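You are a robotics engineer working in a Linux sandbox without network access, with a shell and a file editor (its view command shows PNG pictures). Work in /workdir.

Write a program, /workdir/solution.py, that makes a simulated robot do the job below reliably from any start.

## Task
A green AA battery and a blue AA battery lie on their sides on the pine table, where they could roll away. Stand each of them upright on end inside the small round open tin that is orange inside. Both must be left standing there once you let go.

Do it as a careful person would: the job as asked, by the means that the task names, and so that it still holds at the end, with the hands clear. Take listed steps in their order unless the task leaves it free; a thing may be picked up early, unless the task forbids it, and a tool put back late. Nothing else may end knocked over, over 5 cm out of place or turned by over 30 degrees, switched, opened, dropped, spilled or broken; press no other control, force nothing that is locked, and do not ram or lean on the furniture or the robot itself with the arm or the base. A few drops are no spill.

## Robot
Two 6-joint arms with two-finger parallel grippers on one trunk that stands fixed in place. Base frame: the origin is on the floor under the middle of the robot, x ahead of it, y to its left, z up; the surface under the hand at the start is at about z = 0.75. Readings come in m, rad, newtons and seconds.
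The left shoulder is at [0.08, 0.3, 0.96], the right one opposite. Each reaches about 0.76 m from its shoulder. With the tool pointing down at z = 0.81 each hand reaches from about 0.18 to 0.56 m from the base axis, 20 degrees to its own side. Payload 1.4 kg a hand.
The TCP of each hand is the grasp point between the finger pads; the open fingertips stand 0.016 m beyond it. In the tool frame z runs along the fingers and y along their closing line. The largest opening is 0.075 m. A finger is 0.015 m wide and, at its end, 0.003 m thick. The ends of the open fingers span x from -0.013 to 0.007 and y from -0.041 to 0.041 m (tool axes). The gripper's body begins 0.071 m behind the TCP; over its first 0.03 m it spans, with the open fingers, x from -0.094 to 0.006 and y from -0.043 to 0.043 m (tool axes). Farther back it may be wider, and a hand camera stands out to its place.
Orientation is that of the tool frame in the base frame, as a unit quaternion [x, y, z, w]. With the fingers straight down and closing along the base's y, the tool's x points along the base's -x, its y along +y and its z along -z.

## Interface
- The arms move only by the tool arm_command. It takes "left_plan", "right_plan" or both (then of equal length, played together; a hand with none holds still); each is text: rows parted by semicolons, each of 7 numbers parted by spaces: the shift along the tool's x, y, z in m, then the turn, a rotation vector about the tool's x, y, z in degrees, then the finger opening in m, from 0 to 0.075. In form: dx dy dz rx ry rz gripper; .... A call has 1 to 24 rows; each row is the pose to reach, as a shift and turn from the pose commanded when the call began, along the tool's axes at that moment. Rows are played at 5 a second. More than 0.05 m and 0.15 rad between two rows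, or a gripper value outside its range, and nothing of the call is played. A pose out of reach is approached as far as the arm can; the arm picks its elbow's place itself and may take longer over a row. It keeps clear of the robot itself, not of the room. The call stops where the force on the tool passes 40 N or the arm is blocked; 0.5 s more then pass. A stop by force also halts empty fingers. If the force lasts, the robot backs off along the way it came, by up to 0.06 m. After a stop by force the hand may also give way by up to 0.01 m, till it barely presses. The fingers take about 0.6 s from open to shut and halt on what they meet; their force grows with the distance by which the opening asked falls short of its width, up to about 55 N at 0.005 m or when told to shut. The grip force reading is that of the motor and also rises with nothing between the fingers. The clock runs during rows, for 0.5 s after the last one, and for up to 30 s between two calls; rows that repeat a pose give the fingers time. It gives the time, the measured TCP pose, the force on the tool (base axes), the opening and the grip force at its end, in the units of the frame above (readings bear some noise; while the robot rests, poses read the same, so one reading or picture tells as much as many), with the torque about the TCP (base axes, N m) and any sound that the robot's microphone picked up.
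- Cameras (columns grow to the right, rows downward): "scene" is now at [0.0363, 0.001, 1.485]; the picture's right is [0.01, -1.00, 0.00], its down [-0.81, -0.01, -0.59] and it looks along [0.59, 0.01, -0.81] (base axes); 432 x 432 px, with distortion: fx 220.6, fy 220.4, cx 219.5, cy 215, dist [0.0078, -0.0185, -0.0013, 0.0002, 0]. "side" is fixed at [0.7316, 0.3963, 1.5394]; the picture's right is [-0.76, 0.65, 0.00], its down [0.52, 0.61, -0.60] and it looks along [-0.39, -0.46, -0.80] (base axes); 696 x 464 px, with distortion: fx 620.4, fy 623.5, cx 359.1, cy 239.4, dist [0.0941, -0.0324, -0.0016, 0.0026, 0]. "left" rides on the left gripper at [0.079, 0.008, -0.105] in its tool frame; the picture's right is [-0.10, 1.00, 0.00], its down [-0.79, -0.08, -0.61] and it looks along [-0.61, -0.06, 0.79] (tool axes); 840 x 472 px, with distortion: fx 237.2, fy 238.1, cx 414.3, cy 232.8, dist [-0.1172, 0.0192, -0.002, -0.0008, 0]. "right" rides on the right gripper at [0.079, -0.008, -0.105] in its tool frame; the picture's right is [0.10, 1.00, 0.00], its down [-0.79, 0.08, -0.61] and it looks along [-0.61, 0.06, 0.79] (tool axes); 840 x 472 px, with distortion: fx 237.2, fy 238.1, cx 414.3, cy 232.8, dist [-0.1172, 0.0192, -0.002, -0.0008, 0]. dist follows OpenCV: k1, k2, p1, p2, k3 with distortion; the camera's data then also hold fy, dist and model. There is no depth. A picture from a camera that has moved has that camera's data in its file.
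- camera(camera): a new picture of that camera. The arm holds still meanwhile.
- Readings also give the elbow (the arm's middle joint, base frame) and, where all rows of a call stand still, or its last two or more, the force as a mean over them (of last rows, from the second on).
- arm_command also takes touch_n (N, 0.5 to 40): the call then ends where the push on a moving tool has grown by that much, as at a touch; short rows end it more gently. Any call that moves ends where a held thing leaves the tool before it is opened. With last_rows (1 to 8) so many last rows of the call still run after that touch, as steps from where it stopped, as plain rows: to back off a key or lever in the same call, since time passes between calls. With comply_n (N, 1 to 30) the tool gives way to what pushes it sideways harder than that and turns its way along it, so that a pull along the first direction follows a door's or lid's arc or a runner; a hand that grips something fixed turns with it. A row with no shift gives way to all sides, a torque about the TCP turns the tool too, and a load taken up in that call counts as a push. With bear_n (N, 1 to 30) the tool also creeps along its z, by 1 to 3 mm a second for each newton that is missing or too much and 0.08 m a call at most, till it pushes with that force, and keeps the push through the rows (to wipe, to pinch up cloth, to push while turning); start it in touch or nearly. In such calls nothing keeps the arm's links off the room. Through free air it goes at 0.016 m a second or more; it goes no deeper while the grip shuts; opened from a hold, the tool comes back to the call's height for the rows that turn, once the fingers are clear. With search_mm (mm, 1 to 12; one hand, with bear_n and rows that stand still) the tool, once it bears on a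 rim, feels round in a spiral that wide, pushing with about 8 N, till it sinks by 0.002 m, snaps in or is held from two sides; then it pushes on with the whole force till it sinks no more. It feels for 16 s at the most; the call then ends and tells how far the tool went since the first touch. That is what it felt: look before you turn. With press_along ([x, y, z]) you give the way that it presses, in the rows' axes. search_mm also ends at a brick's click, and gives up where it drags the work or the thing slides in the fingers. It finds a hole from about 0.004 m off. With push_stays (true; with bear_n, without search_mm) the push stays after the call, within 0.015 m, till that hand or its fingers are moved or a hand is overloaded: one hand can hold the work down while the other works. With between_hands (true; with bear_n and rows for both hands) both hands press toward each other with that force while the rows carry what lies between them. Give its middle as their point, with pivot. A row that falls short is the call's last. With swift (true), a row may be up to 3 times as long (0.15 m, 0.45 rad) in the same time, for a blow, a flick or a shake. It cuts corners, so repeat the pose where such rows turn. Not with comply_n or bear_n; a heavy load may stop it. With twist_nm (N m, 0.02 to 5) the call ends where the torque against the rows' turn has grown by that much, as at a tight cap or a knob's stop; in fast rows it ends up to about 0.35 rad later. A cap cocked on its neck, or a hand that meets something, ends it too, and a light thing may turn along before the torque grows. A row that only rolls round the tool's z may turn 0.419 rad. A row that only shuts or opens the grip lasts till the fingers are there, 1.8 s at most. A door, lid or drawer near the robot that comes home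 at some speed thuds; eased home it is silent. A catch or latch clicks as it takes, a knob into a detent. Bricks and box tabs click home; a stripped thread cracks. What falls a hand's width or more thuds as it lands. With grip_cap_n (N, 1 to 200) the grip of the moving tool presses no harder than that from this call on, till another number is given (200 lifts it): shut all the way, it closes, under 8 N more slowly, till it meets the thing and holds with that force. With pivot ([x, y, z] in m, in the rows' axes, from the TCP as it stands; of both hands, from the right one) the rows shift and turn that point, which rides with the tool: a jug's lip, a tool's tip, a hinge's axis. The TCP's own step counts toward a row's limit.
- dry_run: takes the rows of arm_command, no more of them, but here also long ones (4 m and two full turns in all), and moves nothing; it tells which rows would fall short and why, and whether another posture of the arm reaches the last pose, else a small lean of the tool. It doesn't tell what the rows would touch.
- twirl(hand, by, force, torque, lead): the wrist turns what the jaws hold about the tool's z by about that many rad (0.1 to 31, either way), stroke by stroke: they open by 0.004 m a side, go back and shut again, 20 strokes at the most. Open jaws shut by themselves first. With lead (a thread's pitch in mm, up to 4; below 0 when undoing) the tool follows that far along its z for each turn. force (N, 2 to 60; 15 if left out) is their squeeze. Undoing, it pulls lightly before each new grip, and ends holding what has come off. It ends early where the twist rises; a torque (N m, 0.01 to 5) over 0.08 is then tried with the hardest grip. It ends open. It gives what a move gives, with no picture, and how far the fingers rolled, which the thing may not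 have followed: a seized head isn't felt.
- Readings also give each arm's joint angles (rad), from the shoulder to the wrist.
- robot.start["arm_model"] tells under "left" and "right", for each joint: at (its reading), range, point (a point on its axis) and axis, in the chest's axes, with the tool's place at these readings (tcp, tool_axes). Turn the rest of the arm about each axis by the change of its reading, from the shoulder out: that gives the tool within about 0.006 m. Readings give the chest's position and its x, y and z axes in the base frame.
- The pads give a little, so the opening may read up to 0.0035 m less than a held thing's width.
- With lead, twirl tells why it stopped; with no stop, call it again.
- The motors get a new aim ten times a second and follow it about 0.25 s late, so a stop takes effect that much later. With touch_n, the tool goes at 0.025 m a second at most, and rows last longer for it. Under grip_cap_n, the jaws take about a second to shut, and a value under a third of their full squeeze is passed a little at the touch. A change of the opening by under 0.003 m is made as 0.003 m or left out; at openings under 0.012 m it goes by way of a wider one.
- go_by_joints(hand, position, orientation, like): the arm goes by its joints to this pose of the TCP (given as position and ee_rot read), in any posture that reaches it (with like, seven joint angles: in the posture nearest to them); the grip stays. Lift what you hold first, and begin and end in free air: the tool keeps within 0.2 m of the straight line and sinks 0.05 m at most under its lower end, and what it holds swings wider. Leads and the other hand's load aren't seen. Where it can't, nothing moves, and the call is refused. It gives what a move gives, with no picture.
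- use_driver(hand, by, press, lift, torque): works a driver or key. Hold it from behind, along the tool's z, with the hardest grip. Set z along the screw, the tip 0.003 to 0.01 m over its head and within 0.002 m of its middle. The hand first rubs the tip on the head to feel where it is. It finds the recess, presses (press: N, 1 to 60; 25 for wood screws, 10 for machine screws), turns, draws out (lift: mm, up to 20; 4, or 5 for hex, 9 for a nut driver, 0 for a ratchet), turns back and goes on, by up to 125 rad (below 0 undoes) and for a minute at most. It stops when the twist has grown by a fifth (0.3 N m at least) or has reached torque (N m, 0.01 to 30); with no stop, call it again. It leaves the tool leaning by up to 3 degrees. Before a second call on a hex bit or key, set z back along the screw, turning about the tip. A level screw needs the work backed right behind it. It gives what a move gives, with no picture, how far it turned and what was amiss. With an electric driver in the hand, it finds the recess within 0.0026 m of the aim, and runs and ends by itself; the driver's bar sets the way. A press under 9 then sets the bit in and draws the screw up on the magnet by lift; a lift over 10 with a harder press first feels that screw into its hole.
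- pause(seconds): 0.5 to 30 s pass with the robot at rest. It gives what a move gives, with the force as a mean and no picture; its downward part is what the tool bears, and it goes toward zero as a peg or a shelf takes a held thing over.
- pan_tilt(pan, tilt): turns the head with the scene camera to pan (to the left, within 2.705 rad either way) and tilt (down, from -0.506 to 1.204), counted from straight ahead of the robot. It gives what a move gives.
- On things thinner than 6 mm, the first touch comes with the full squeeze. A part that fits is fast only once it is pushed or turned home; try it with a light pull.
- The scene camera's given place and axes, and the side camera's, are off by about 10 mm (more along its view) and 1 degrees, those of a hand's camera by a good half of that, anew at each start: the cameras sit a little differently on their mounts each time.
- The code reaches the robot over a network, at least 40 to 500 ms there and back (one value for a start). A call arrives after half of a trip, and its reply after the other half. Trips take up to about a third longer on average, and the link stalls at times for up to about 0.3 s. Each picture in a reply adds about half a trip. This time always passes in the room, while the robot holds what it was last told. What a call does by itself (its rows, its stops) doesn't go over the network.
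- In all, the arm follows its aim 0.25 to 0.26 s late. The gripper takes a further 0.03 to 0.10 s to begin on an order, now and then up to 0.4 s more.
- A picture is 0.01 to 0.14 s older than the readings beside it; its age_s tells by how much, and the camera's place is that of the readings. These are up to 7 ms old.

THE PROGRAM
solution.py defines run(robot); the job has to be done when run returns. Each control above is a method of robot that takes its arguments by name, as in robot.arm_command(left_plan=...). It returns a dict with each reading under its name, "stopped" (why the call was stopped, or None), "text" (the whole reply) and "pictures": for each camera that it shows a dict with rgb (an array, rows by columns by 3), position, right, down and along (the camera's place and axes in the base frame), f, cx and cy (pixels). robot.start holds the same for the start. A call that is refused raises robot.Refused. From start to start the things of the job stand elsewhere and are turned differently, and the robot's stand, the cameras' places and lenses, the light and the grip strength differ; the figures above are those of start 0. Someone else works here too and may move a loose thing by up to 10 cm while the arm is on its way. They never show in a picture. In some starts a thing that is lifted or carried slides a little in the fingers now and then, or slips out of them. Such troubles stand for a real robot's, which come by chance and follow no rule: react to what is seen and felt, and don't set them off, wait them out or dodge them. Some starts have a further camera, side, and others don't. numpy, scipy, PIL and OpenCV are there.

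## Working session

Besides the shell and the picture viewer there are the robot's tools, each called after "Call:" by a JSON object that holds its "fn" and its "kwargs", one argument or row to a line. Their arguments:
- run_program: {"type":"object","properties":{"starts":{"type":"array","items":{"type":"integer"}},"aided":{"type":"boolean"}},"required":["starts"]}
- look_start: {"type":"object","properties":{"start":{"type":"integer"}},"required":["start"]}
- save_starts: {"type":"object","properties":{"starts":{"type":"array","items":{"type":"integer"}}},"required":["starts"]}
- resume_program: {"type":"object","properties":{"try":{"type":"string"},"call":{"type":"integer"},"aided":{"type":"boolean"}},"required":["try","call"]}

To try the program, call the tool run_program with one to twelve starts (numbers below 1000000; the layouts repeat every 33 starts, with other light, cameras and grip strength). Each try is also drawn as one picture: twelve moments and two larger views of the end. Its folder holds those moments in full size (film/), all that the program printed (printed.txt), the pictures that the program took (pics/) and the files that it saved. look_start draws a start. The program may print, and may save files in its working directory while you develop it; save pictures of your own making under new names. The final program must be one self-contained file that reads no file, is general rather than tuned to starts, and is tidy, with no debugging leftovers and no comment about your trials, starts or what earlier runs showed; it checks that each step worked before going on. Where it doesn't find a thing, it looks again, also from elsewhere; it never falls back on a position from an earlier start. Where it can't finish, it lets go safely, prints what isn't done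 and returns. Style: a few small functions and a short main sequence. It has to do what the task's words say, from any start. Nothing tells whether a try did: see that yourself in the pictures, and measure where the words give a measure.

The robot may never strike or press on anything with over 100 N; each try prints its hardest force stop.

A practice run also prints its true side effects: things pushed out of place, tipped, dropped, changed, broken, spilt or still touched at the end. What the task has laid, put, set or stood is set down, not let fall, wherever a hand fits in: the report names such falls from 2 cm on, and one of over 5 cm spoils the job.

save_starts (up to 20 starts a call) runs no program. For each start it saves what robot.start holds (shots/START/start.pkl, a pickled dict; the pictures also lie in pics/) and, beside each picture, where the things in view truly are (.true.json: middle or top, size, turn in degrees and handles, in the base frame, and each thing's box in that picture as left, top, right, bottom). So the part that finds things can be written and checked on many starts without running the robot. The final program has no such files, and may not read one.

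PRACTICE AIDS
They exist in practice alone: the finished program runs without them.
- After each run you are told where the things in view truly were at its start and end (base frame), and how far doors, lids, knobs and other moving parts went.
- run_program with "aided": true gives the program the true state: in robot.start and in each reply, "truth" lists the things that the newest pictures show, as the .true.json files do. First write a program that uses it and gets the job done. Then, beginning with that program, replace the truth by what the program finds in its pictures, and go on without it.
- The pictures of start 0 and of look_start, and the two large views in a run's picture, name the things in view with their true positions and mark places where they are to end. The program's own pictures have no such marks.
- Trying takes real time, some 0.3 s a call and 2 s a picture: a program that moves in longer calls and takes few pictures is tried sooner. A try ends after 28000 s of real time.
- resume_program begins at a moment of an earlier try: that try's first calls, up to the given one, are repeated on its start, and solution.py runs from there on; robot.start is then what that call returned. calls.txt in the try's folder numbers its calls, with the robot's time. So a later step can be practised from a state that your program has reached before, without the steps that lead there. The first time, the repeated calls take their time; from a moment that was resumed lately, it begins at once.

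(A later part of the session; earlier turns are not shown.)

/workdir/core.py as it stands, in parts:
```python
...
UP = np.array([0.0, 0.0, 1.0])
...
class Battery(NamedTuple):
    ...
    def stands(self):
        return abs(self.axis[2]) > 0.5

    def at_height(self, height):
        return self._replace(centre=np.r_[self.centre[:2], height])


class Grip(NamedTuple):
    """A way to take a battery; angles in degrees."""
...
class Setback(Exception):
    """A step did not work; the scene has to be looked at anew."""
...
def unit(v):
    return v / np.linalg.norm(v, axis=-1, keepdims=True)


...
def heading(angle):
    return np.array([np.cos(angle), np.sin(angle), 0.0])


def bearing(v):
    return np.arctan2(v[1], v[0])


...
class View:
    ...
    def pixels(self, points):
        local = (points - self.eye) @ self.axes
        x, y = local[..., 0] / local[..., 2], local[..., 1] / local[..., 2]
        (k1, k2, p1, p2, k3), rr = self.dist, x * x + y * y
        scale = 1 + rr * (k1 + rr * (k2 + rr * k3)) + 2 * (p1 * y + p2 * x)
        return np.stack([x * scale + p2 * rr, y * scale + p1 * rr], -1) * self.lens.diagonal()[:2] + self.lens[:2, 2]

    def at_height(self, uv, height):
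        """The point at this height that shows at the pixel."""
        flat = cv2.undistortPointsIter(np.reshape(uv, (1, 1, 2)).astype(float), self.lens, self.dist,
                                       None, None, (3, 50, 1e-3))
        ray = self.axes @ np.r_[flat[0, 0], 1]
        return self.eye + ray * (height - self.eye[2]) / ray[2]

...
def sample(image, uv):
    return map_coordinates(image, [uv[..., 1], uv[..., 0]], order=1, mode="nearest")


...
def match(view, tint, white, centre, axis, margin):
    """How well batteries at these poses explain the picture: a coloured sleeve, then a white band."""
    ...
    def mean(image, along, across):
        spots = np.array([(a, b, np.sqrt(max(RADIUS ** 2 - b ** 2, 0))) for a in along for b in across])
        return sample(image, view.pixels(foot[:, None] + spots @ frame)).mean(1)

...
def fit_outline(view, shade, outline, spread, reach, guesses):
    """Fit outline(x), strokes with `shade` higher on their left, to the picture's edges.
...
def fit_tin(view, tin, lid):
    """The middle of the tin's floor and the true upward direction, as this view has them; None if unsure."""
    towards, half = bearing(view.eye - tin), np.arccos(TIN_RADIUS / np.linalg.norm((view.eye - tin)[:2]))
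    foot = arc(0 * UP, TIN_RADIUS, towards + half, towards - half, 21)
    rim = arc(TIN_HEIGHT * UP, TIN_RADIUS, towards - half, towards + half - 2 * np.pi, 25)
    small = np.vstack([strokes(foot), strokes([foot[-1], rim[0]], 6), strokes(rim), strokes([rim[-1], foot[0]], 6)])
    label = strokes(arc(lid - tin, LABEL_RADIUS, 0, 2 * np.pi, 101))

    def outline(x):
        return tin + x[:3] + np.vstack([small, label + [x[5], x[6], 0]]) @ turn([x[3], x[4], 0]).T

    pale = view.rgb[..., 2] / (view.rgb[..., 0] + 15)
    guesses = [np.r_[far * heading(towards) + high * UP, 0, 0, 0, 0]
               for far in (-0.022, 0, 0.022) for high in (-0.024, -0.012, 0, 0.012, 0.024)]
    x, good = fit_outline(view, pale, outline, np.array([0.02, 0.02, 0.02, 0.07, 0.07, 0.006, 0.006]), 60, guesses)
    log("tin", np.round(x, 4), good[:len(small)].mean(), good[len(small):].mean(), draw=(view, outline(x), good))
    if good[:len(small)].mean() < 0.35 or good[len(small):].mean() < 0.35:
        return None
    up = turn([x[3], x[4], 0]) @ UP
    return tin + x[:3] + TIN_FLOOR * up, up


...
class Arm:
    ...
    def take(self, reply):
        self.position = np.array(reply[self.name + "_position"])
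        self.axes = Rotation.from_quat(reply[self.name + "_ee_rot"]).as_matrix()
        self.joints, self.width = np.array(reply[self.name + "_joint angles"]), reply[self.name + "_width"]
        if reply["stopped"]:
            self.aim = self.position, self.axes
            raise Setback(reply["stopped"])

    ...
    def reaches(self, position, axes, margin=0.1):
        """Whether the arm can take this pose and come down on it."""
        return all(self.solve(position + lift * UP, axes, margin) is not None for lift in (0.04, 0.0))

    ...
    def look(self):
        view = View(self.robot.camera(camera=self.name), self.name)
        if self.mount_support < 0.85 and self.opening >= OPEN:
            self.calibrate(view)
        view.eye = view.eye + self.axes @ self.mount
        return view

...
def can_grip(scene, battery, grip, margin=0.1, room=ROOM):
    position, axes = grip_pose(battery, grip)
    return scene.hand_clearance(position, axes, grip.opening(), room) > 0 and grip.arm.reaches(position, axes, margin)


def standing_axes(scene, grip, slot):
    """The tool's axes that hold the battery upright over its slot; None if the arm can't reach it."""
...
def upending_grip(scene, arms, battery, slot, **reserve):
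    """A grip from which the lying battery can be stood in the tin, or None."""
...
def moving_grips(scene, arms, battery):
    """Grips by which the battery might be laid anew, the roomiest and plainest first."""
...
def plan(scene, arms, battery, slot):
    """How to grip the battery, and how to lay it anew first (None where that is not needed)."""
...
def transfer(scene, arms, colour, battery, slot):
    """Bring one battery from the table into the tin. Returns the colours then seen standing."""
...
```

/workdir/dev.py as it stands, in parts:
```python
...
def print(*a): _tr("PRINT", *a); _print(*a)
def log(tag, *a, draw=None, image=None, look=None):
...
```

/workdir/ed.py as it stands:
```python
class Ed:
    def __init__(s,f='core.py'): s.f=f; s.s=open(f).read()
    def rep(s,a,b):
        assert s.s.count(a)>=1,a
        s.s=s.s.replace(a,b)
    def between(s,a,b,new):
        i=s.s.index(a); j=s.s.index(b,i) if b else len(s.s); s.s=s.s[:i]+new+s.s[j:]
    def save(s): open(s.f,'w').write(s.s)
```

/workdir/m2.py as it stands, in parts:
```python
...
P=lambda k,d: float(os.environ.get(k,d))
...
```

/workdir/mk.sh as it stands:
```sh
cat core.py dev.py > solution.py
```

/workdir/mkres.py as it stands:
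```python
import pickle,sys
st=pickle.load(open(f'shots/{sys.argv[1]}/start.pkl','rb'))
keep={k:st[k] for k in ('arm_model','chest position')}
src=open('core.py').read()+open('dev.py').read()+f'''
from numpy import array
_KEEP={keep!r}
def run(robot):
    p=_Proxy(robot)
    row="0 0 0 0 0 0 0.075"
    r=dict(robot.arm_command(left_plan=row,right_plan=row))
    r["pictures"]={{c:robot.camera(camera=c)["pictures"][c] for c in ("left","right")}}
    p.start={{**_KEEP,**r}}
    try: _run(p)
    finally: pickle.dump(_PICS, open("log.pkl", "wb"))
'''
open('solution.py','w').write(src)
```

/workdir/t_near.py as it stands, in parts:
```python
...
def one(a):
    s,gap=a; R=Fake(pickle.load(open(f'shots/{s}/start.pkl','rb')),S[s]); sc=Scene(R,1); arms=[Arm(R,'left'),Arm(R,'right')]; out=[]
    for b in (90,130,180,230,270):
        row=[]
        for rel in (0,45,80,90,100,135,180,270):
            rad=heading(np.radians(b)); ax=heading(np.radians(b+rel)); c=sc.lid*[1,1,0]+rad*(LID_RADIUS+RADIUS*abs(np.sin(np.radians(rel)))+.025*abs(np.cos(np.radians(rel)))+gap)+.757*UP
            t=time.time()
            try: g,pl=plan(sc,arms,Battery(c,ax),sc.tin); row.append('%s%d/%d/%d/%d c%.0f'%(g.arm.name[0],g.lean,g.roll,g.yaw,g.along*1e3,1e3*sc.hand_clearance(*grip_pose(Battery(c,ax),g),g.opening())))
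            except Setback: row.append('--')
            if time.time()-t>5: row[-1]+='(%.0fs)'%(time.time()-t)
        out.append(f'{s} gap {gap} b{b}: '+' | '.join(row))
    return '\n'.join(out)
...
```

View /workdir/v/a.png

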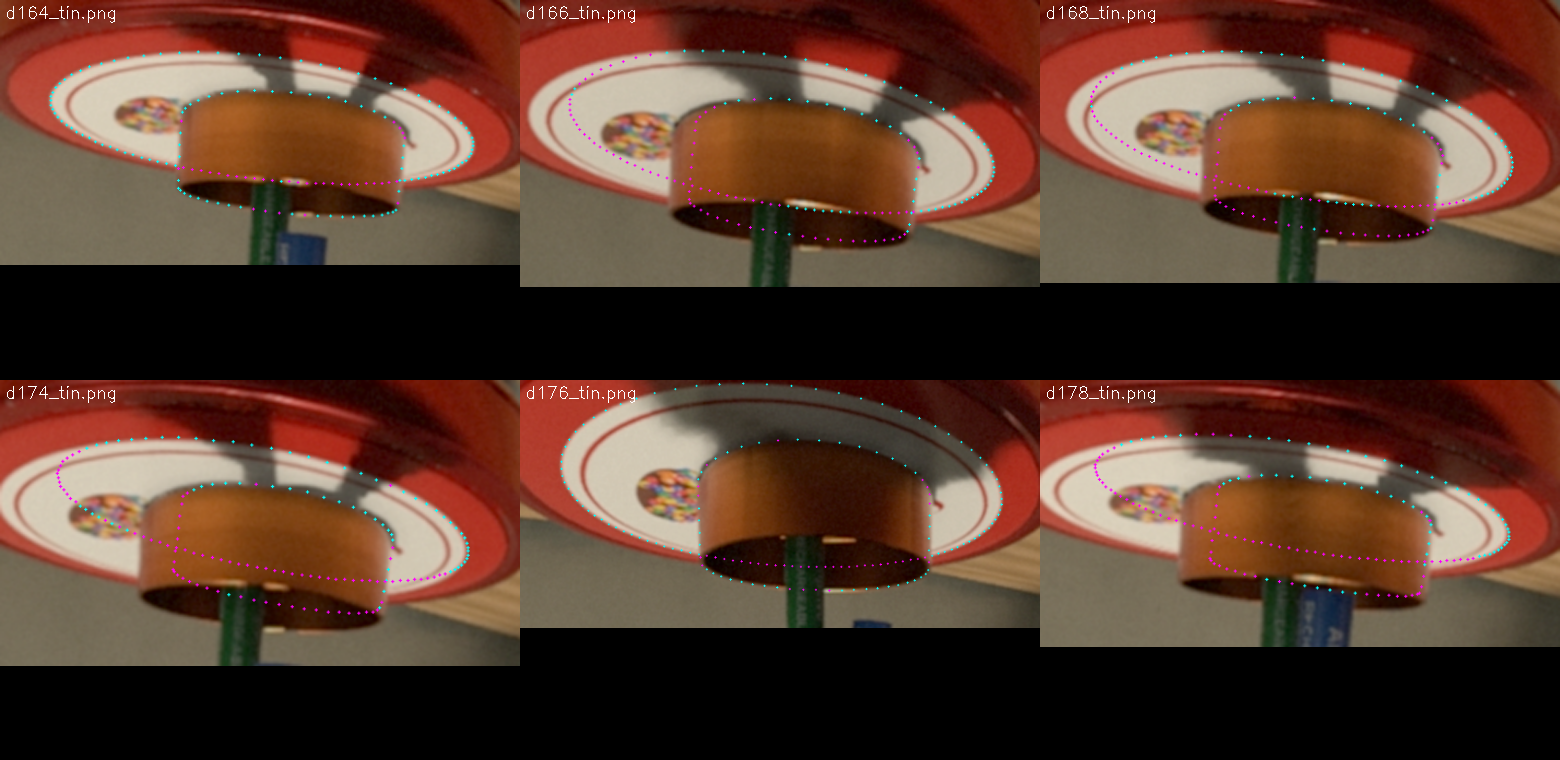

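```bash
cd /workdir && cat > mk_tins.py <<'EOF'
exec(open('core.py').read())
import re,sys,glob,pickle
out=[]
for d in sorted(sum([glob.glob(g) for g in sys.argv[1:]],[])):
    try: L={n:(c,p,T,st) for n,c,p,T,st in pickle.load(open(d+'/log.pkl','rb'))}
    except Exception: continue
    txt=open(d+'/trace.txt').read()
    for m in re.finditer(r'#(\d+) pic .*\n(?:(?:mount|swing).*\n)*tin \[(.*)\] (\S+) (\S+)\n',txt):
        n=int(m[1]); c,p,T,st=L[n]; pos,ax,w,mo=st[c]
        sc=re.findall(r'\nscene \[(.*?)\] \[(.*?)\]',txt[:m.start()])[-1]
        lid,tin=[np.array(s.split(),float) for s in sc]
        out.append((d[5:],n,c,p,ax@mo,tin,lid,float(m[3]),float(m[4])))
print(len(out))
S=np.array([o[-2:] for o in out])
print(np.histogram2d(S[:,0],S[:,1],bins=[np.arange(0,1.11,.1)]*2)[0].astype(int))
rng=np.random.default_rng(0)
keep=[o for o in out if o[-2]<.62 or o[-1]<.5 or rng.random()<.15]
pickle.dump(keep,open('tins.pkl','wb')); print(len(keep))
EOF
python3 mk_tins.py 'runs/01[4-9]_*' 'runs/020_*'
```

```text
519
[[  0   0   0   0   0   0   0   0   0   0   0]
 [  0   0   0   0   0   0   0   0   0   0   0]
 [  0   0   0   0   1   0   0   0   0   0   0]
 [  0   0   0   0   5   3   0   0   0   0   0]
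 [  0   0   0   1   1   0   0   0   1   1   0]
 [  0   0   0   0   4   3   1   7   2   2   0]
 [  0   0   0   0   6   7   2  40   6   3   0]
 [  0   0   0   1   5  20  21 157   7   2   0]
 [  0   0   0   0   2   5   6 158  19   0   0]
 [  0   0   0   0   0   0   1  18   1   0   0]
 [  0   0   0   0   0   0   0   0   0   0   0]]
114
```

```bash
cd /workdir && cat > e5.py <<'EOF'
from ed import Ed
e=Ed()
e.between("def fit_outline(","def fit_tin(",'''def fit_outline(view, shade, outline, spread, reach, guesses):
    """Fit outline(x), strokes with `shade` higher on their left, to the picture's edges.

    x is expected within `spread` of zero, and the outline within `reach` pixels of that for one of the guesses.
    Returns x and, for each stroke, whether it lies on an edge."""
    blurred = {blur: cv2.GaussianBlur(shade, (0, 0), blur) for blur in (2, 1.5, 1, 0.7)}

    def project(x):
        uv = view.pixels(outline(x))
        return uv.mean(1), unit(uv[:, 1] - uv[:, 0]) @ [[0, -1], [1, 0]]

    def rise(at, across, blur):
        return np.clip(sample(blurred[blur], at + across) - sample(blurred[blur], at - across), -0.5, 0.5)

    def solve(x, goal, normal, weight):
        def residuals(x):
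            return np.r_[weight * ((project(x)[0] - goal) * normal).sum(1), x / spread]
        return least_squares(residuals, x, x_scale=spread, loss="soft_l1", max_nfev=15).x

    def best_shift(x):
        at, normal = project(x)
        shifts = np.array(list(itertools.product(range(-reach, reach + 1, 3), repeat=2)))
        scores = rise(at + shifts[:, None], 4 * normal, 2).sum(1)
        return scores.max(), x, at + shifts[scores.argmax()], normal

    def refine(x):
        for span, blur in ((9, 2), (9, 2), (6, 1.5), (4, 1), (2.5, 0.7), (2.5, 0.7)):
            at, normal = project(x)
            offsets = np.linspace(-span, span, 41)[:, None]
            steps = rise(at + offsets[..., None] * normal, blur * normal, blur)
            peak = np.maximum(steps - 0.8 * steps.max(0), 0) + 1e-9
            offset = (peak * offsets).sum(0) / peak.sum(0)
            found = (steps.max(0) > 0.08) & (np.abs(offset) < 0.8 * span)
            x = solve(x, at + offset[:, None] * normal, normal, found * 2.5 / span)
        return x, found & (np.abs(offset) < 1.2)

    starts = sorted(map(best_shift, guesses), key=lambda start: -start[0])[:KEEP]
    return max((refine(solve(*start[1:], 0.4)) for start in starts), key=lambda fit: fit[1].sum())


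''')
e.save()
EOF
python3 e5.py; cat > t_tins.py <<'EOF'
import pickle,time,sys
src=open('core.py').read()
from multiprocessing import Pool
D=pickle.load(open('tins.pkl','rb'))
def one(a):
    i,keep,var=a; name,n,c,p,mo,tin,lid,s0,s1=D[i]; R={}
    s=src
    if var: s=s.replace("np.r_[far * heading(towards) + high * UP, 0, 0, 0, 0]","np.r_[far * heading(towards) + high * UP, roll * heading(towards)[:2], 0, 0]").replace("for high in (-0.024, -0.012, 0, 0.012, 0.024)]","for high in (-0.02, 0, 0.02) for roll in (-0.07, 0, 0.07)]")
    G={'KEEP':keep,'log':lambda t,*a,**k:R.update({t:a})}; exec(s,G)
    v=G['View']({'pictures':{c:p}},c); v.eye=v.eye+mo; t=time.time(); G['fit_tin'](v,tin,lid)
    return R['tin'][1],R['tin'][2],time.time()-t,*R['tin'][0][:5]
import cv2,numpy as np; cv2.setNumThreads(1); np.set_printoptions(precision=2,suppress=True,linewidth=150)
V=[(1,0),(5,0),(5,1)]; res=[]
with Pool() as P:
    for k,v in V: res.append(np.array(P.map(one,[(i,k,v) for i in range(len(D))],4))); print(k,v,res[-1][:,:3].mean(0))
res=np.array(res); tot=res[...,0]*56+res[...,1]*100
for i in range(len(D)):
    if tot[:,i].max()-tot[:,i].min()>12 or res[-1,i,0]<.5 or res[-1,i,1]<.45: print(D[i][:2],np.array(D[i][-2:]),*res[:,i,:2], np.round(1e3*np.linalg.norm(res[:,i,3:6]-res[tot[:,i].argmax(),i,3:6],axis=1)))
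EOF
export OMP_NUM_THREADS=1; time python3 t_tins.py
```

```text
1 0 [0.72 0.7  0.31]
5 0 [0.73 0.71 0.48]
5 1 [0.73 0.71 0.72]
('014_start18', 129) [0.71 0.74] [0.61 0.54] [0.71 0.74] [0.71 0.74] [5. 0. 0.]
('014_start20', 78) [0.7  0.42] [0.61 0.32] [0.62 0.4 ] [0.61 0.32] [0. 0. 0.]
('016_start26', 36) [0.8  0.72] [0.82 0.49] [0.77 0.72] [0.77 0.72] [2. 0. 0.]
('018_start14', 144) [0.8  0.49] [0.54 0.33] [0.71 0.49] [0.71 0.49] [1. 0. 0.]
('019_start3', 142) [0.36 0.45] [0.71 0.46] [0.8 0.7] [0.8 0.7] [1. 0. 0.]
('019_start3', 144) [0.57 0.44] [0.68 0.43] [0.75 0.57] [0.75 0.57] [1. 0. 0.]
('020_start107', 72) [0.73 0.48] [0.39 0.28] [0.75 0.49] [0.64 0.37] [8. 0. 1.]
('020_start108', 272) [0.73 0.49] [0.71 0.49] [0.71 0.49] [0.79 0.63] [0. 0. 0.]
('020_start111', 81) [0.79 0.63] [0.52 0.41] [0.75 0.43] [0.75 0.43] [0. 0. 0.]
real	1m29.888s
user	2m45.200s
sys	0m10.134s
```

```bash
cd /workdir && sed -e "s/t=time.time(); G\['fit_tin'\](v,tin,lid)/G['KEEP']=5; f=G['fit_tin'](v,tin,lid); G['KEEP']=keep; d=(f[0]-.004*f[1]-tin) if f else 0; t=time.time(); G['fit_tin'](v,tin+d,lid+d)/" t_tins.py > t_tins2.py; export OMP_NUM_THREADS=1; time python3 t_tins2.py
```

```text
1 0 [0.69 0.68 0.28]
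5 0 [0.73 0.71 0.43]
5 1 [0.73 0.71 0.69]
('014_start11', 90) [0.5  0.44] [0.52 0.35] [0.5  0.41] [0.52 0.39] [2. 0. 1.]
('014_start20', 78) [0.7  0.42] [0.71 0.42] [0.71 0.42] [0.61 0.32] [ 0.  0. 25.]
('015_start23', 74) [0.71 0.37] [0.39 0.35] [0.71 0.37] [0.86 0.52] [7. 3. 0.]
('015_start27', 149) [0.48 0.8 ] [0.48 0.8 ] [0.48 0.8 ] [0.48 0.8 ] [0. 0. 0.]
('015_start30', 39) [0.84 0.47] [0.79 0.47] [0.79 0.47] [0.79 0.69] [0. 0. 0.]
('015_start7', 40) [0.71 0.45] [0.68 0.45] [0.75 0.71] [0.75 0.71] [2. 0. 0.]
('016_start3', 148) [0.43 0.46] [0.52 0.51] [0.77 0.76] [0.77 0.76] [6. 0. 0.]
('019_start3', 142) [0.36 0.45] [0.71 0.46] [0.5 0.7] [0.82 0.44] [1. 0. 0.]
('019_start3', 144) [0.57 0.44] [0.62 0.44] [0.62 0.44] [0.8  0.39] [0. 0. 0.]
('019_start3', 231) [0.36 0.44] [0.36 0.44] [0.79 0.81] [0.79 0.81] [25.  0.  0.]
('019_start3', 235) [0.57 0.51] [0.57 0.51] [0.84 0.73] [0.84 0.73] [4. 0. 0.]
('020_start102', 166) [0.34 0.51] [0.32 0.52] [0.77 0.73] [0.77 0.73] [11.  0.  0.]
('020_start102', 168) [0.32 0.52] [0.27 0.52] [0.75 0.73] [0.75 0.73] [14.  0.  0.]
('020_start102', 170) [0.29 0.43] [0.32 0.41] [0.75 0.74] [0.75 0.74] [20.  0.  0.]
('020_start102', 174) [0.39 0.44] [0.5  0.53] [0.79 0.74] [0.79 0.74] [5. 0. 0.]
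('020_start102', 178) [0.46 0.38] [0.43 0.39] [0.8  0.73] [0.8  0.73] [25.  0.  0.]
('020_start102', 253) [0.39 0.4 ] [0.43 0.4 ] [0.75 0.73] [0.75 0.73] [14.  0.  0.]
('020_start102', 257) [0.34 0.52] [0.34 0.54] [0.8  0.76] [0.8  0.76] [30.  0.  0.]
('020_start108', 272) [0.73 0.49] [0.73 0.49] [0.82 0.63] [0.8  0.63] [0. 0. 0.]
('020_start110', 101) [0.62 0.42] [0.66 0.4 ] [0.64 0.42] [0.64 0.41] [0. 0. 0.]
real	2m55.306s
user	5m20.879s
sys	0m21.522s
```

```bash
cd /workdir && cat > t_mv.py <<'EOF'
import pickle,sys,glob,numpy as np
np.set_printoptions(precision=1,suppress=True)
for d in sorted(glob.glob('runs/020_*')+glob.glob('runs/016_*')):
    L=pickle.load(open(f'{d}/log.pkl','rb')); calls={int(l.split()[0]):l.split() for l in open(d+'/calls.txt') if l.split()[0].isdigit()}
    o={'go_by_joints':[],'arm_command':[]}; dt=[]
    for a in ('left','right'):
        X=[(n,(np.array(p['position'])-st[c][0])@st[c][1]) for n,c,p,T,st in L if c==a]
        if not X: continue
        m=np.median([x for n,x in X],0)
        for n,x in X:
            if calls[n-1][3] in o: o[calls[n-1][3]].append(1e3*np.linalg.norm(x-m)); dt.append(float(calls[n][1])-float(calls[n-1][1]))
    print(d[5:],'dt %.2f'%np.median(dt),'go',np.array(o['go_by_joints']),'cmd med/max %.1f %.1f'%(np.median(o['arm_command']),max(o['arm_command'])))
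EOF
python3 t_mv.py
```

```text
016_start0 dt 0.40 go [1.5 0.2 6.  1.2 0. ] cmd med/max 0.6 2.3
016_start1 dt 0.00 go [1.5 0.6 1.9 0.3] cmd med/max 0.5 1.9
016_start13 dt 0.10 go [3.3 0.6 0.6 1.1 0.4] cmd med/max 0.5 1.0
016_start2 dt 0.10 go [0.3 0.1 0.5 1.2 0.2] cmd med/max 0.4 1.2
016_start22 dt 0.10 go [3.1 0.7 0.6 1.1 0.4] cmd med/max 0.7 1.3
016_start25 dt 0.00 go [1.7 1.7 1.3 0.4 0.6] cmd med/max 0.9 1.7
016_start26 dt 0.10 go [0.6 0.2 3.6 3.7 1.7 0.9] cmd med/max 1.1 1.9
016_start3 dt 0.20 go [0.8 0.8 0.9 3.6 0.5 1.7 0.9] cmd med/max 0.6 1.9
016_start32 dt 0.20 go [4.5 1.8 1.2 1.6 2.  0.2] cmd med/max 0.5 2.1
016_start4 dt 0.10 go [1.6 0.2 1.1 0.5] cmd med/max 0.9 1.4
016_start5 dt 0.20 go [0.4 0.7 1.2 0.7 0.3] cmd med/max 0.8 1.9
016_start9 dt 0.10 go [ 0.1  0.3  0.4  0.7  1.5 11.2  2.1  0.9] cmd med/max 0.6 2.2
020_start100 dt 0.20 go [2.8 0.3 3.5 0.8] cmd med/max 0.4 2.6
020_start101 dt 0.10 go [0.8 0.3 0.4 1.2 0.2] cmd med/max 0.4 1.6
020_start102 dt 0.10 go [0.6 0.2 1.3 0.2 2.3 1.2 0.2 1.  1.1 0.7] cmd med/max 0.5 1.7
020_start103 dt 0.20 go [0.7 1.  1.4 0.5] cmd med/max 0.7 1.4
020_start104 dt 0.10 go [1.5 0.5 0.7 0.4 1.2 1.  1.3 0.6] cmd med/max 0.6 1.3
020_start105 dt 0.20 go [0.8 0.9 2.5 1.6 0.6] cmd med/max 0.5 1.2
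020_start106 dt 0.20 go [2.3 2.3 1.5 0.3 3.  0.4 0.5] cmd med/max 0.6 2.1
020_start107 dt 0.40 go [4.2 0.4 0.4 1.  0.5] cmd med/max 0.5 1.1
020_start108 dt 0.20 go [ 0.3  0.2  0.4  1.4 10.   1.   0.8  5.   3.5  2.4] cmd med/max 0.8 1.8
020_start109 dt 0.30 go [3.4 5.9 1.6 0.6 0.4 0.6] cmd med/max 0.5 1.2
020_start110 dt 0.10 go [7.3 7.9 0.6 1.9 7.9 8.1 8.5 7.5 7.9 5.9 1.2 1.4 1.5] cmd med/max 0.7 3.8
020_start111 dt 0.10 go [0.5 1.  0.4 6.3 2.1 0.3] cmd med/max 0.5 1.9
```

```bash
cd /workdir && cat > t_endon.py <<'EOF'
import re,glob,numpy as np
for f in sorted(glob.glob('runs/01[6-9]_*/trace.txt')+glob.glob('runs/02*/trace.txt')):
    row=[];g=''
    for l in open(f).read().split('\n')+['plan']:
        if l.startswith('plan') or l.startswith('SETUP'):
            if any(abs(e)>.8 or s<.85 for s,e in row): print(f[5:-10],g,' '.join('%.2f(%.2f)'%r for r in row))
            row=[]; g=l[5:l.find(')')+1]
        m=re.match(r'seen .*score=np.float32\((.*?)\)\) (\S+)',l)
        if m: row.append((float(m[1]),float(m[2])))
EOF
python3 t_endon.py | grep -v 017_; grep -E "^(plan|seen|PRINT)" runs/015_start26/trace.txt | sed -E 's/.*score=np.float32\((....).*/\1/' | cut -c1-40 | tr '\n' ' ' | cut -c1-700
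```

```text
016_start2 left (25, 0, 0, 0.008) 1.60(-0.10) 1.47(-0.12) 0.45(-0.10)
016_start26 right (-38, 0, 0, 0) 1.65(-0.75) 0.49(-0.89) 0.46(-0.89) 0.49(-0.97)
016_start3 left (15, 0, 0, 0) 1.55(-0.26) 0.35(-0.27)
016_start9 right (-38, 0, 180, 0) 1.34(0.80) 1.01(0.85) 0.70(0.91) 0.41(0.95)
019_start17  180 120 left (-28, 20, 0, 0) 1.12(-0.68) 0.93(-0.76) 0.93(-0.78) 0.47(-0.87)
019_start17 right (-28, 0, 0, 0) 1.56(-0.67) 0.18(-0.72)
019_start21  180 60 left (-28, -20, 180, 0) 1.17(0.69) 0.30(0.78)
020_start100 left (25, 8, 0, 0.008) 0.84(-0.13) 1.43(-0.13) 1.50(-0.10) 1.51(-0.09) 1.41(-0.10)
020_start102 left (0, 0, 0, 0) 1.56(-0.41) 0.22(-0.42)
020_start105 right (-28, 0, 180, 0) 1.17(0.69) 1.23(0.74) 1.03(0.79) 0.84(0.86)
020_start106 left (25, -8, 0, 0.008) 1.62(-0.02) 0.23(-0.03)
020_start108 right (-38, -10, 180, 0) 1.50(0.75) 1.20(0.85) 1.06(0.82) 0.46(0.92)
020_start109 left (0, 0, 180, 0) 0.30(0.41)
020_start110 left (25, 0, 0, 0.008) 0.93(0.02) 0.39(0.03)
020_start110 left (-38, 10, 180, 0.013) 1.18(0.76) 0.94(0.88) 1.01(0.88) 0.46(0.94) 0.39(0.95)
020_start111 right (-28, 0, 180, 0) 1.52(0.66) 1.29(0.74) 1.04(0.79) 0.73(0.87)
plan left (25, 0, 1) None 1.57 1.48 1.43 plan right (-38, 0, 1) Battery(centre=ar 1.69 0.39 PRINT Setback: the blue battery is not w plan right (-38, 0, 1) Battery(centre=ar 1.69 0.46 PRINT Setback: the blue battery is not w plan right (-38, 0, 1) Battery(centre=ar 1.69 0.38 PRINT Setback: the blue battery is not w plan right (-38, 0, 1) Battery(centre=ar 1.61 0.40 PRINT Setback: the blue battery is not w plan right (-38, 0, 1) Battery(centre=ar 1.74 0.48 PRINT Setback: the blue battery is not w plan right (-38, 0, 1) Battery(centre=ar 1.67 0.42 PRINT Setback: the blue battery is not w plan right (-38, 0, 1) Battery(centre=ar 1.65 0.41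 PRINT Setback: the blue battery is not w plan right (-38
```

```bash
cd /workdir && cat > e6.py <<'EOF'
from ed import Ed
e=Ed()
e.rep("[:KEEP]","[:5]")
e.rep("if good[:len(small)].mean() < 0.35 or","if good[:len(small)].mean() < 0.45 or")
e.rep('''    def look(self):
''','''    def look(self):
        """A picture from the hand, once that has stopped swaying."""
        self.take(self.robot.pause(seconds=0.5))
''')
e.between("def upending_grip(","def moving_grips(",'''def upending_grips(scene, arms, battery, slot, **reserve):
    """Grips from which the battery can be stood in the tin."""
    for slant, arm in itertools.product(() if battery.stands() else ((25, 0), (20, 0), (25, 8), (25, -8)), arms):
        grip = Grip(arm, *slant)
        if can_grip(scene, battery, grip, **reserve) and standing_axes(scene, grip, slot) is not None:
            yield grip


''')
e.between("def plan(","# ---------------------------------------------------------------- steps",'''def plans(scene, arms, battery, slot):
    """Ways to go on, the best first: a grip, and how to lay the battery anew (None if it can go straight in)."""
    arms = sorted(arms, key=lambda arm: np.linalg.norm(battery.centre - arm.base))
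    for grip in upending_grips(scene, arms, battery, slot):
        yield grip, None
    places = []
    for arm, spot, angle in itertools.product(arms, scene.spots, (-105, -85, -60, -30, 0, 30, 60, 85, 105)):
        if 0.24 < np.linalg.norm((spot - arm.base)[:2]) < 0.32 + 0.002 * abs(angle):
            places.append((arm, Battery(spot, heading(bearing(spot - arm.base) + np.radians(angle)))))
    places.sort(key=lambda p: np.linalg.norm(p[1].centre - battery.centre) - 0.02 * p[1].axis @ battery.axis)
    for grip in moving_grips(scene, arms, battery):
        if can_grip(scene, battery, grip, room=0):
            for next_arm, place in places[:300]:
                if (can_grip(scene, place, grip._replace(roll=0), room=0.03)
                        and any(upending_grips(scene, [next_arm], place, slot, margin=0.18, room=0.03))):
                    yield grip, place
                    break


''')
e.rep('''        if not arm.reaches(position, axes, margin=0.02):
            return battery.at_height(planned.centre[2])
''','''        if not can_grip(scene, battery.at_height(planned.centre[2]), grip, margin=0.02, room=-0.02):
            return battery.at_height(planned.centre[2])
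''')
e.rep('''def transfer(scene, arms, colour, battery, slot):
    """Bring one battery from the table into the tin. Returns the colours then seen standing."""
    for _ in range(5):
        grip, place = plan(scene, arms, battery, slot)
''','''def transfer(scene, arms, colour, battery, slot, spent):
    """Bring one battery from the table into the tin, passing over `spent` plans at first.

    Returns the colours then seen standing."""
    for skip in (spent, 0, 0, 0, 0):
        ways = list(itertools.islice(plans(scene, arms, battery, slot), skip + 1))
        if not ways:
            raise Setback(f"the {colour} battery is out of reach")
        grip, place = ways[-1]
''')
e.rep("return transfer(scene, arms, colour, battery, slot)","return transfer(scene, arms, colour, battery, slot, spent=count // 2)")
e.save()
EOF
python3 e6.py; python3 mkres.py 11; grep -n "plan(" core.py; sed -i 's/try: g,pl=plan(sc,arms,\(.*\)); \(o+=\|row\)/try: g,pl=next(plans(sc,arms,\1)); \2/; s/except Setback as e: o+=. UNREACH./except StopIteration: o+=" UNREACH"/; s/except Setback: row/except StopIteration: row/' t_plan.py t_near.py; OMP_NUM_THREADS=1 python3 t_plan.py 1 | head -5
```

```text
0 tin err [-9. -6.] off [20.  1.] wall 0 0.29 n287 | g 12mm 3d l(20, 0, 0, 0.008)  0.0s | b 8mm 2d r(15, 0, 180, 0) mv0.09 0.1s
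1 tin err [ -6. -13.] off [16.  0.] wall -1 0.24 n304 | g 17mm 3d l(20, 0, 0, 0.008)  0.0s | b 11mm 1d r(25, 0, 0, 0.008)  0.0s
2 tin err [ 5. 12.] off [15.  3.] wall 0 0.25 n370 | g 10mm 5d l(25, 0, 0, 0.008)  0.0s | b 14mm 1d r(25, 0, 0, 0.008)  0.0s
3 tin err [-11.   1.] off [15. -1.] wall -0 0.31 n322 | g 11mm 3d l(0, 0, 0, 0) mv0.09 0.2s | b 13mm 179d r(-15, 0, 180, 0) mv0.06 0.2s
4 tin err [17.  3.] off [18.  5.] wall 1 0.28 n345 | g 13mm 1d r(25, 0, 0, 0.008)  0.0s | b 13mm 1d r(25, 0, 0, 0.008)  0.0s
```

```bash
cd /workdir && sh mk.sh
```

```text
(no output)
```

Call:
{"fn": "run_program", "kwargs": {
  "starts": [110,102,112,113,114,115,116,117,118,119,120,121],
  "aided": true
}}

```text
start 110: the program ran to its end; ended at 180 s after 187 calls; force stops 0; side effects: none; picture: runs/021_start110/film.png
truly, at the start (base frame, m): rechargeable aa battery middle [0.591, 0.172, 0.757], turned 113.0 degrees; round pick tin middle [0.552, -0.02, 0.84], turned 0.0 degrees; rechargeable aa battery middle [0.525, -0.197, 0.757], turned -142.0 degrees; eraser middle [0.682, 0.2, 0.756], turned 0.0 degrees; lid middle [0.572, -0.02, 0.82], turned 0.0 degrees; tin of toffees middle [0.572, -0.02, 0.788], turned 0.0 degrees; pick tin lid middle [0.732, -0.2, 0.753], turned 0.0 degrees
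truly, at the end (base frame, m): rechargeable aa battery middle [0.57, -0.02, 0.858], turned -50.0 degrees; round pick tin middle [0.552, -0.02, 0.84], turned 0.0 degrees; rechargeable aa battery middle [0.54, -0.017, 0.858], turned 146.0 degrees
Setback: the green battery is not where it was
The green battery stands in the tin.
The blue battery stands in the tin.

start 102: the program ran to its end; ended at 207 s after 230 calls; force stops 0; side effects: none; picture: runs/021_start102/film.png
truly, at the start (base frame, m): rechargeable aa battery middle [0.455, 0.209, 0.757], turned 3.0 degrees; round pick tin middle [0.541, -0.02, 0.84], turned 0.0 degrees; rechargeable aa battery middle [0.537, -0.246, 0.757], turned -153.0 degrees; eraser middle [0.671, 0.2, 0.756], turned 0.0 degrees; lid middle [0.561, -0.02, 0.82], turned 0.0 degrees; tin of toffees middle [0.561, -0.02, 0.788], turned 0.0 degrees; pick tin lid middle [0.721, -0.2, 0.753], turned 0.0 degrees
truly, at the end (base frame, m): rechargeable aa battery middle [0.561, -0.019, 0.858], turned 129.0 degrees; round pick tin middle [0.543, -0.019, 0.84], turned 0.0 degrees; rechargeable aa battery middle [0.531, -0.011, 0.858], turned -53.0 degrees
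Setback: stopped in row 4 (right hand): the held thing left the tool; the commanded pose is now the measured one
The green battery stands in the tin.
The blue battery stands in the tin.

start 112: the program ran to its end; ended at 162 s after 173 calls; force stops 0; side effects: none; picture: runs/021_start112/film.png
truly, at the start (base frame, m): rechargeable aa battery middle [0.498, 0.388, 0.757], turned -11.0 degrees; round pick tin middle [0.52, 0.117, 0.84], turned 0.0 degrees; rechargeable aa battery middle [0.425, -0.162, 0.757], turned 125.0 degrees; lid middle [0.54, 0.117, 0.82], turned 0.0 degrees; tin of toffees middle [0.54, 0.117, 0.788], turned 0.0 degrees; eraser middle [0.65, 0.337, 0.756], turned 0.0 degrees; pick tin lid middle [0.7, -0.063, 0.753], turned 0.0 degrees
truly, at the end (base frame, m): rechargeable aa battery middle [0.54, 0.122, 0.858], turned -95.0 degrees; round pick tin middle [0.52, 0.117, 0.84], turned 0.0 degrees; rechargeable aa battery middle [0.504, 0.117, 0.858], turned -163.0 degrees
Setback: the green battery is not where it was
The green battery stands in the tin.
The blue battery stands in the tin.

start 113: the program ran to its end; ended at 182 s after 203 calls; force stops 0; side effects: none; picture: runs/021_start113/film.png
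truly, at the start (base frame, m): rechargeable aa battery middle [0.526, 0.153, 0.757], turned -49.0 degrees; round pick tin middle [0.52, -0.135, 0.84], turned 0.0 degrees; rechargeable aa battery middle [0.488, -0.454, 0.757], turned 6.0 degrees; lid middle [0.54, -0.135, 0.82], turned 0.0 degrees; tin of toffees middle [0.54, -0.135, 0.788], turned 0.0 degrees; pick tin lid middle [0.7, -0.315, 0.753], turned 0.0 degrees; eraser middle [0.65, 0.085, 0.756], turned 0.0 degrees
truly, at the end (base frame, m): rechargeable aa battery middle [0.538, -0.144, 0.858], turned 134.0 degrees; round pick tin middle [0.52, -0.135, 0.84], turned 0.0 degrees; rechargeable aa battery middle [0.511, -0.128, 0.858], turned -135.0 degrees
The green battery stands in the tin.
The blue battery stands in the tin.

start 114: the program ran to its end; ended at 303 s after 257 calls; force stops 0; side effects: none; picture: runs/021_start114/film.png
truly, at the start (base frame, m): rechargeable aa battery middle [0.323, 0.338, 0.757], turned -18.0 degrees; round pick tin middle [0.52, 0.123, 0.84], turned 0.0 degrees; rechargeable aa battery middle [0.373, -0.032, 0.757], turned 9.0 degrees; lid middle [0.54, 0.123, 0.82], turned 0.0 degrees; tin of toffees middle [0.54, 0.123, 0.788], turned 0.0 degrees; eraser middle [0.65, 0.343, 0.756], turned 0.0 degrees; pick tin lid middle [0.7, -0.057, 0.753], turned 0.0 degrees
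truly, at the end (base frame, m): rechargeable aa battery middle [0.539, 0.128, 0.858], turned -54.0 degrees; round pick tin middle [0.52, 0.123, 0.84], turned 0.0 degrees; rechargeable aa battery middle [0.507, 0.124, 0.858], turned -137.0 degrees
Setback: the green battery is not where it was
Setback: the tin is out of reach as the blue battery is held
The green battery stands in the tin.
The blue battery stands in the tin.

start 115: the program ran to its end; ended at 144 s after 129 calls; force stops 0; side effects: none; picture: runs/021_start115/film.png
truly, at the start (base frame, m): rechargeable aa battery middle [0.401, 0.325, 0.757], turned 13.0 degrees; round pick tin middle [0.52, -0.007, 0.84], turned 0.0 degrees; rechargeable aa battery middle [0.508, -0.154, 0.757], turned -59.0 degrees; eraser middle [0.65, 0.213, 0.756], turned 0.0 degrees; lid middle [0.54, -0.007, 0.82], turned 0.0 degrees; tin of toffees middle [0.54, -0.007, 0.788], turned 0.0 degrees; pick tin lid middle [0.7, -0.187, 0.753], turned 0.0 degrees
truly, at the end (base frame, m): rechargeable aa battery middle [0.536, -0.006, 0.858], turned 135.0 degrees; round pick tin middle [0.52, -0.007, 0.84], turned 0.0 degrees; rechargeable aa battery middle [0.506, -0.007, 0.858], turned -163.0 degrees
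The green battery stands in the tin.
The blue battery stands in the tin.

start 116: the program ran to its end; ended at 209 s after 203 calls; force stops 0; side effects: none; picture: runs/021_start116/film.png
truly, at the start (base frame, m): rechargeable aa battery middle [0.582, 0.146, 0.757], turned -58.0 degrees; round pick tin middle [0.57, -0.066, 0.84], turned 0.0 degrees; rechargeable aa battery middle [0.612, -0.283, 0.757], turned -6.0 degrees; lid middle [0.59, -0.066, 0.82], turned 0.0 degrees; tin of toffees middle [0.59, -0.066, 0.788], turned 0.0 degrees; eraser middle [0.7, 0.154, 0.756], turned 0.0 degrees; pick tin lid middle [0.75, -0.246, 0.753], turned 0.0 degrees
truly, at the end (base frame, m): rechargeable aa battery middle [0.588, -0.072, 0.858], turned -151.0 degrees; round pick tin middle [0.57, -0.066, 0.84], turned 0.0 degrees; rechargeable aa battery middle [0.553, -0.065, 0.858], turned -170.0 degrees
The green battery stands in the tin.
The blue battery stands in the tin.

start 117: the program ran to its end; ended at 161 s after 157 calls; force stops 0; side effects: none; picture: runs/021_start117/film.png
truly, at the start (base frame, m): rechargeable aa battery middle [0.361, 0.136, 0.757], turned 57.0 degrees; round pick tin middle [0.518, 0.065, 0.84], turned 45.0 degrees; rechargeable aa battery middle [0.614, -0.218, 0.757], turned -31.0 degrees; eraser middle [0.454, 0.313, 0.756], turned 45.0 degrees; lid middle [0.532, 0.079, 0.82], turned 45.0 degrees; tin of toffees middle [0.532, 0.079, 0.788], turned 45.0 degrees
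truly, at the end (base frame, m): rechargeable aa battery middle [0.538, 0.064, 0.858], turned 121.0 degrees; round pick tin middle [0.518, 0.065, 0.84], turned 45.0 degrees; rechargeable aa battery middle [0.506, 0.058, 0.858], turned -165.0 degrees; eraser middle [0.454, 0.313, 0.756], turned 45.0 degrees
The green battery stands in the tin.
The blue battery stands in the tin.

start 118: the program ran to its end; ended at 457 s after 485 calls; force stops 0; side effects: none; picture: runs/021_start118/film.png
truly, at the start (base frame, m): rechargeable aa battery middle [0.574, 0.369, 0.757], turned 35.0 degrees; round pick tin middle [0.52, 0.176, 0.84], turned 0.0 degrees; rechargeable aa battery middle [0.371, 0.061, 0.757], turned -54.0 degrees; pick tin lid middle [0.7, -0.004, 0.753], turned 0.0 degrees
truly, at the end (base frame, m): rechargeable aa battery middle [0.54, 0.356, 0.775], turned -75.0 degrees; round pick tin middle [0.52, 0.176, 0.84], turned 0.0 degrees; rechargeable aa battery middle [0.539, 0.186, 0.858], turned 79.0 degrees
Setback: stopped in row 4 (left hand): the held thing left the tool; the commanded pose is now the measured one
Setback: stopped (left hand): the held thing left the tool; the commanded pose is now the measured one
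Setback: the green battery is not where it was
Setback: the green battery is not where it was
Setback: the fingers missed the green battery
Setback: the green battery is not where it was
Setback: the green battery is not where it was
Setback: the green battery is not where it was
Setback: stopped in row 4 (right hand): the held thing left the tool; the commanded pose is now the measured one
Setback: stopped in row 3 (right hand): the held thing left the tool; the commanded pose is now the measured one
Not done: the green battery is not seen standing in the tin.
The blue battery stands in the tin.

start 119: the program ran to its end; ended at 194 s after 193 calls; force stops 0; side effects: none; picture: runs/021_start119/film.png
truly, at the start (base frame, m): rechargeable aa battery middle [0.344, 0.068, 0.757], turned 23.0 degrees; round pick tin middle [0.484, 0.031, 0.84], turned 45.0 degrees; rechargeable aa battery middle [0.518, -0.126, 0.757], turned -170.0 degrees; eraser middle [0.42, 0.279, 0.756], turned 45.0 degrees; lid middle [0.498, 0.045, 0.82], turned 45.0 degrees; tin of toffees middle [0.498, 0.045, 0.788], turned 45.0 degrees
truly, at the end (base frame, m): rechargeable aa battery middle [0.501, 0.032, 0.858], turned 177.0 degrees; round pick tin middle [0.484, 0.031, 0.84], turned 45.0 degrees; rechargeable aa battery middle [0.47, 0.03, 0.858], turned 122.0 degrees; eraser middle [0.42, 0.279, 0.756], turned 45.0 degrees
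The green battery stands in the tin.
The blue battery stands in the tin.

start 120: the program ran to its end; ended at 308 s after 276 calls; force stops 0; side effects: none; picture: runs/021_start120/film.png
truly, at the start (base frame, m): rechargeable aa battery middle [0.47, 0.262, 0.757], turned 156.0 degrees; round pick tin middle [0.636, 0.08, 0.84], turned 0.0 degrees; rechargeable aa battery middle [0.495, -0.237, 0.757], turned -44.0 degrees; lid middle [0.656, 0.08, 0.82], turned 0.0 degrees; tin of toffees middle [0.656, 0.08, 0.788], turned 0.0 degrees; eraser middle [0.766, 0.3, 0.756], turned 0.0 degrees
truly, at the end (base frame, m): rechargeable aa battery middle [0.655, 0.08, 0.858], turned 47.0 degrees; round pick tin middle [0.636, 0.08, 0.84], turned 0.0 degrees; rechargeable aa battery middle [0.626, 0.079, 0.858], turned -139.0 degrees
Setback: the green battery could not be lined up with the tin
The green battery stands in the tin.
The blue battery stands in the tin.

start 121: the program ran to its end; ended at 218 s after 211 calls; force stops 0; side effects: none; picture: runs/021_start121/film.png
truly, at the start (base frame, m): rechargeable aa battery middle [0.568, 0.16, 0.757], turned -22.0 degrees; round pick tin middle [0.52, -0.021, 0.84], turned 0.0 degrees; rechargeable aa battery middle [0.413, -0.267, 0.757], turned 139.0 degrees; eraser middle [0.65, 0.199, 0.756], turned 0.0 degrees; lid middle [0.54, -0.021, 0.82], turned 0.0 degrees; tin of toffees middle [0.54, -0.021, 0.788], turned 0.0 degrees; pick tin lid middle [0.7, -0.201, 0.753], turned 0.0 degrees
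truly, at the end (base frame, m): rechargeable aa battery middle [0.538, -0.019, 0.858], turned 114.0 degrees; round pick tin middle [0.52, -0.021, 0.84], turned 0.0 degrees; rechargeable aa battery middle [0.506, -0.018, 0.858], turned -177.0 degrees
The green battery stands in the tin.
The blue battery stands in the tin.
```

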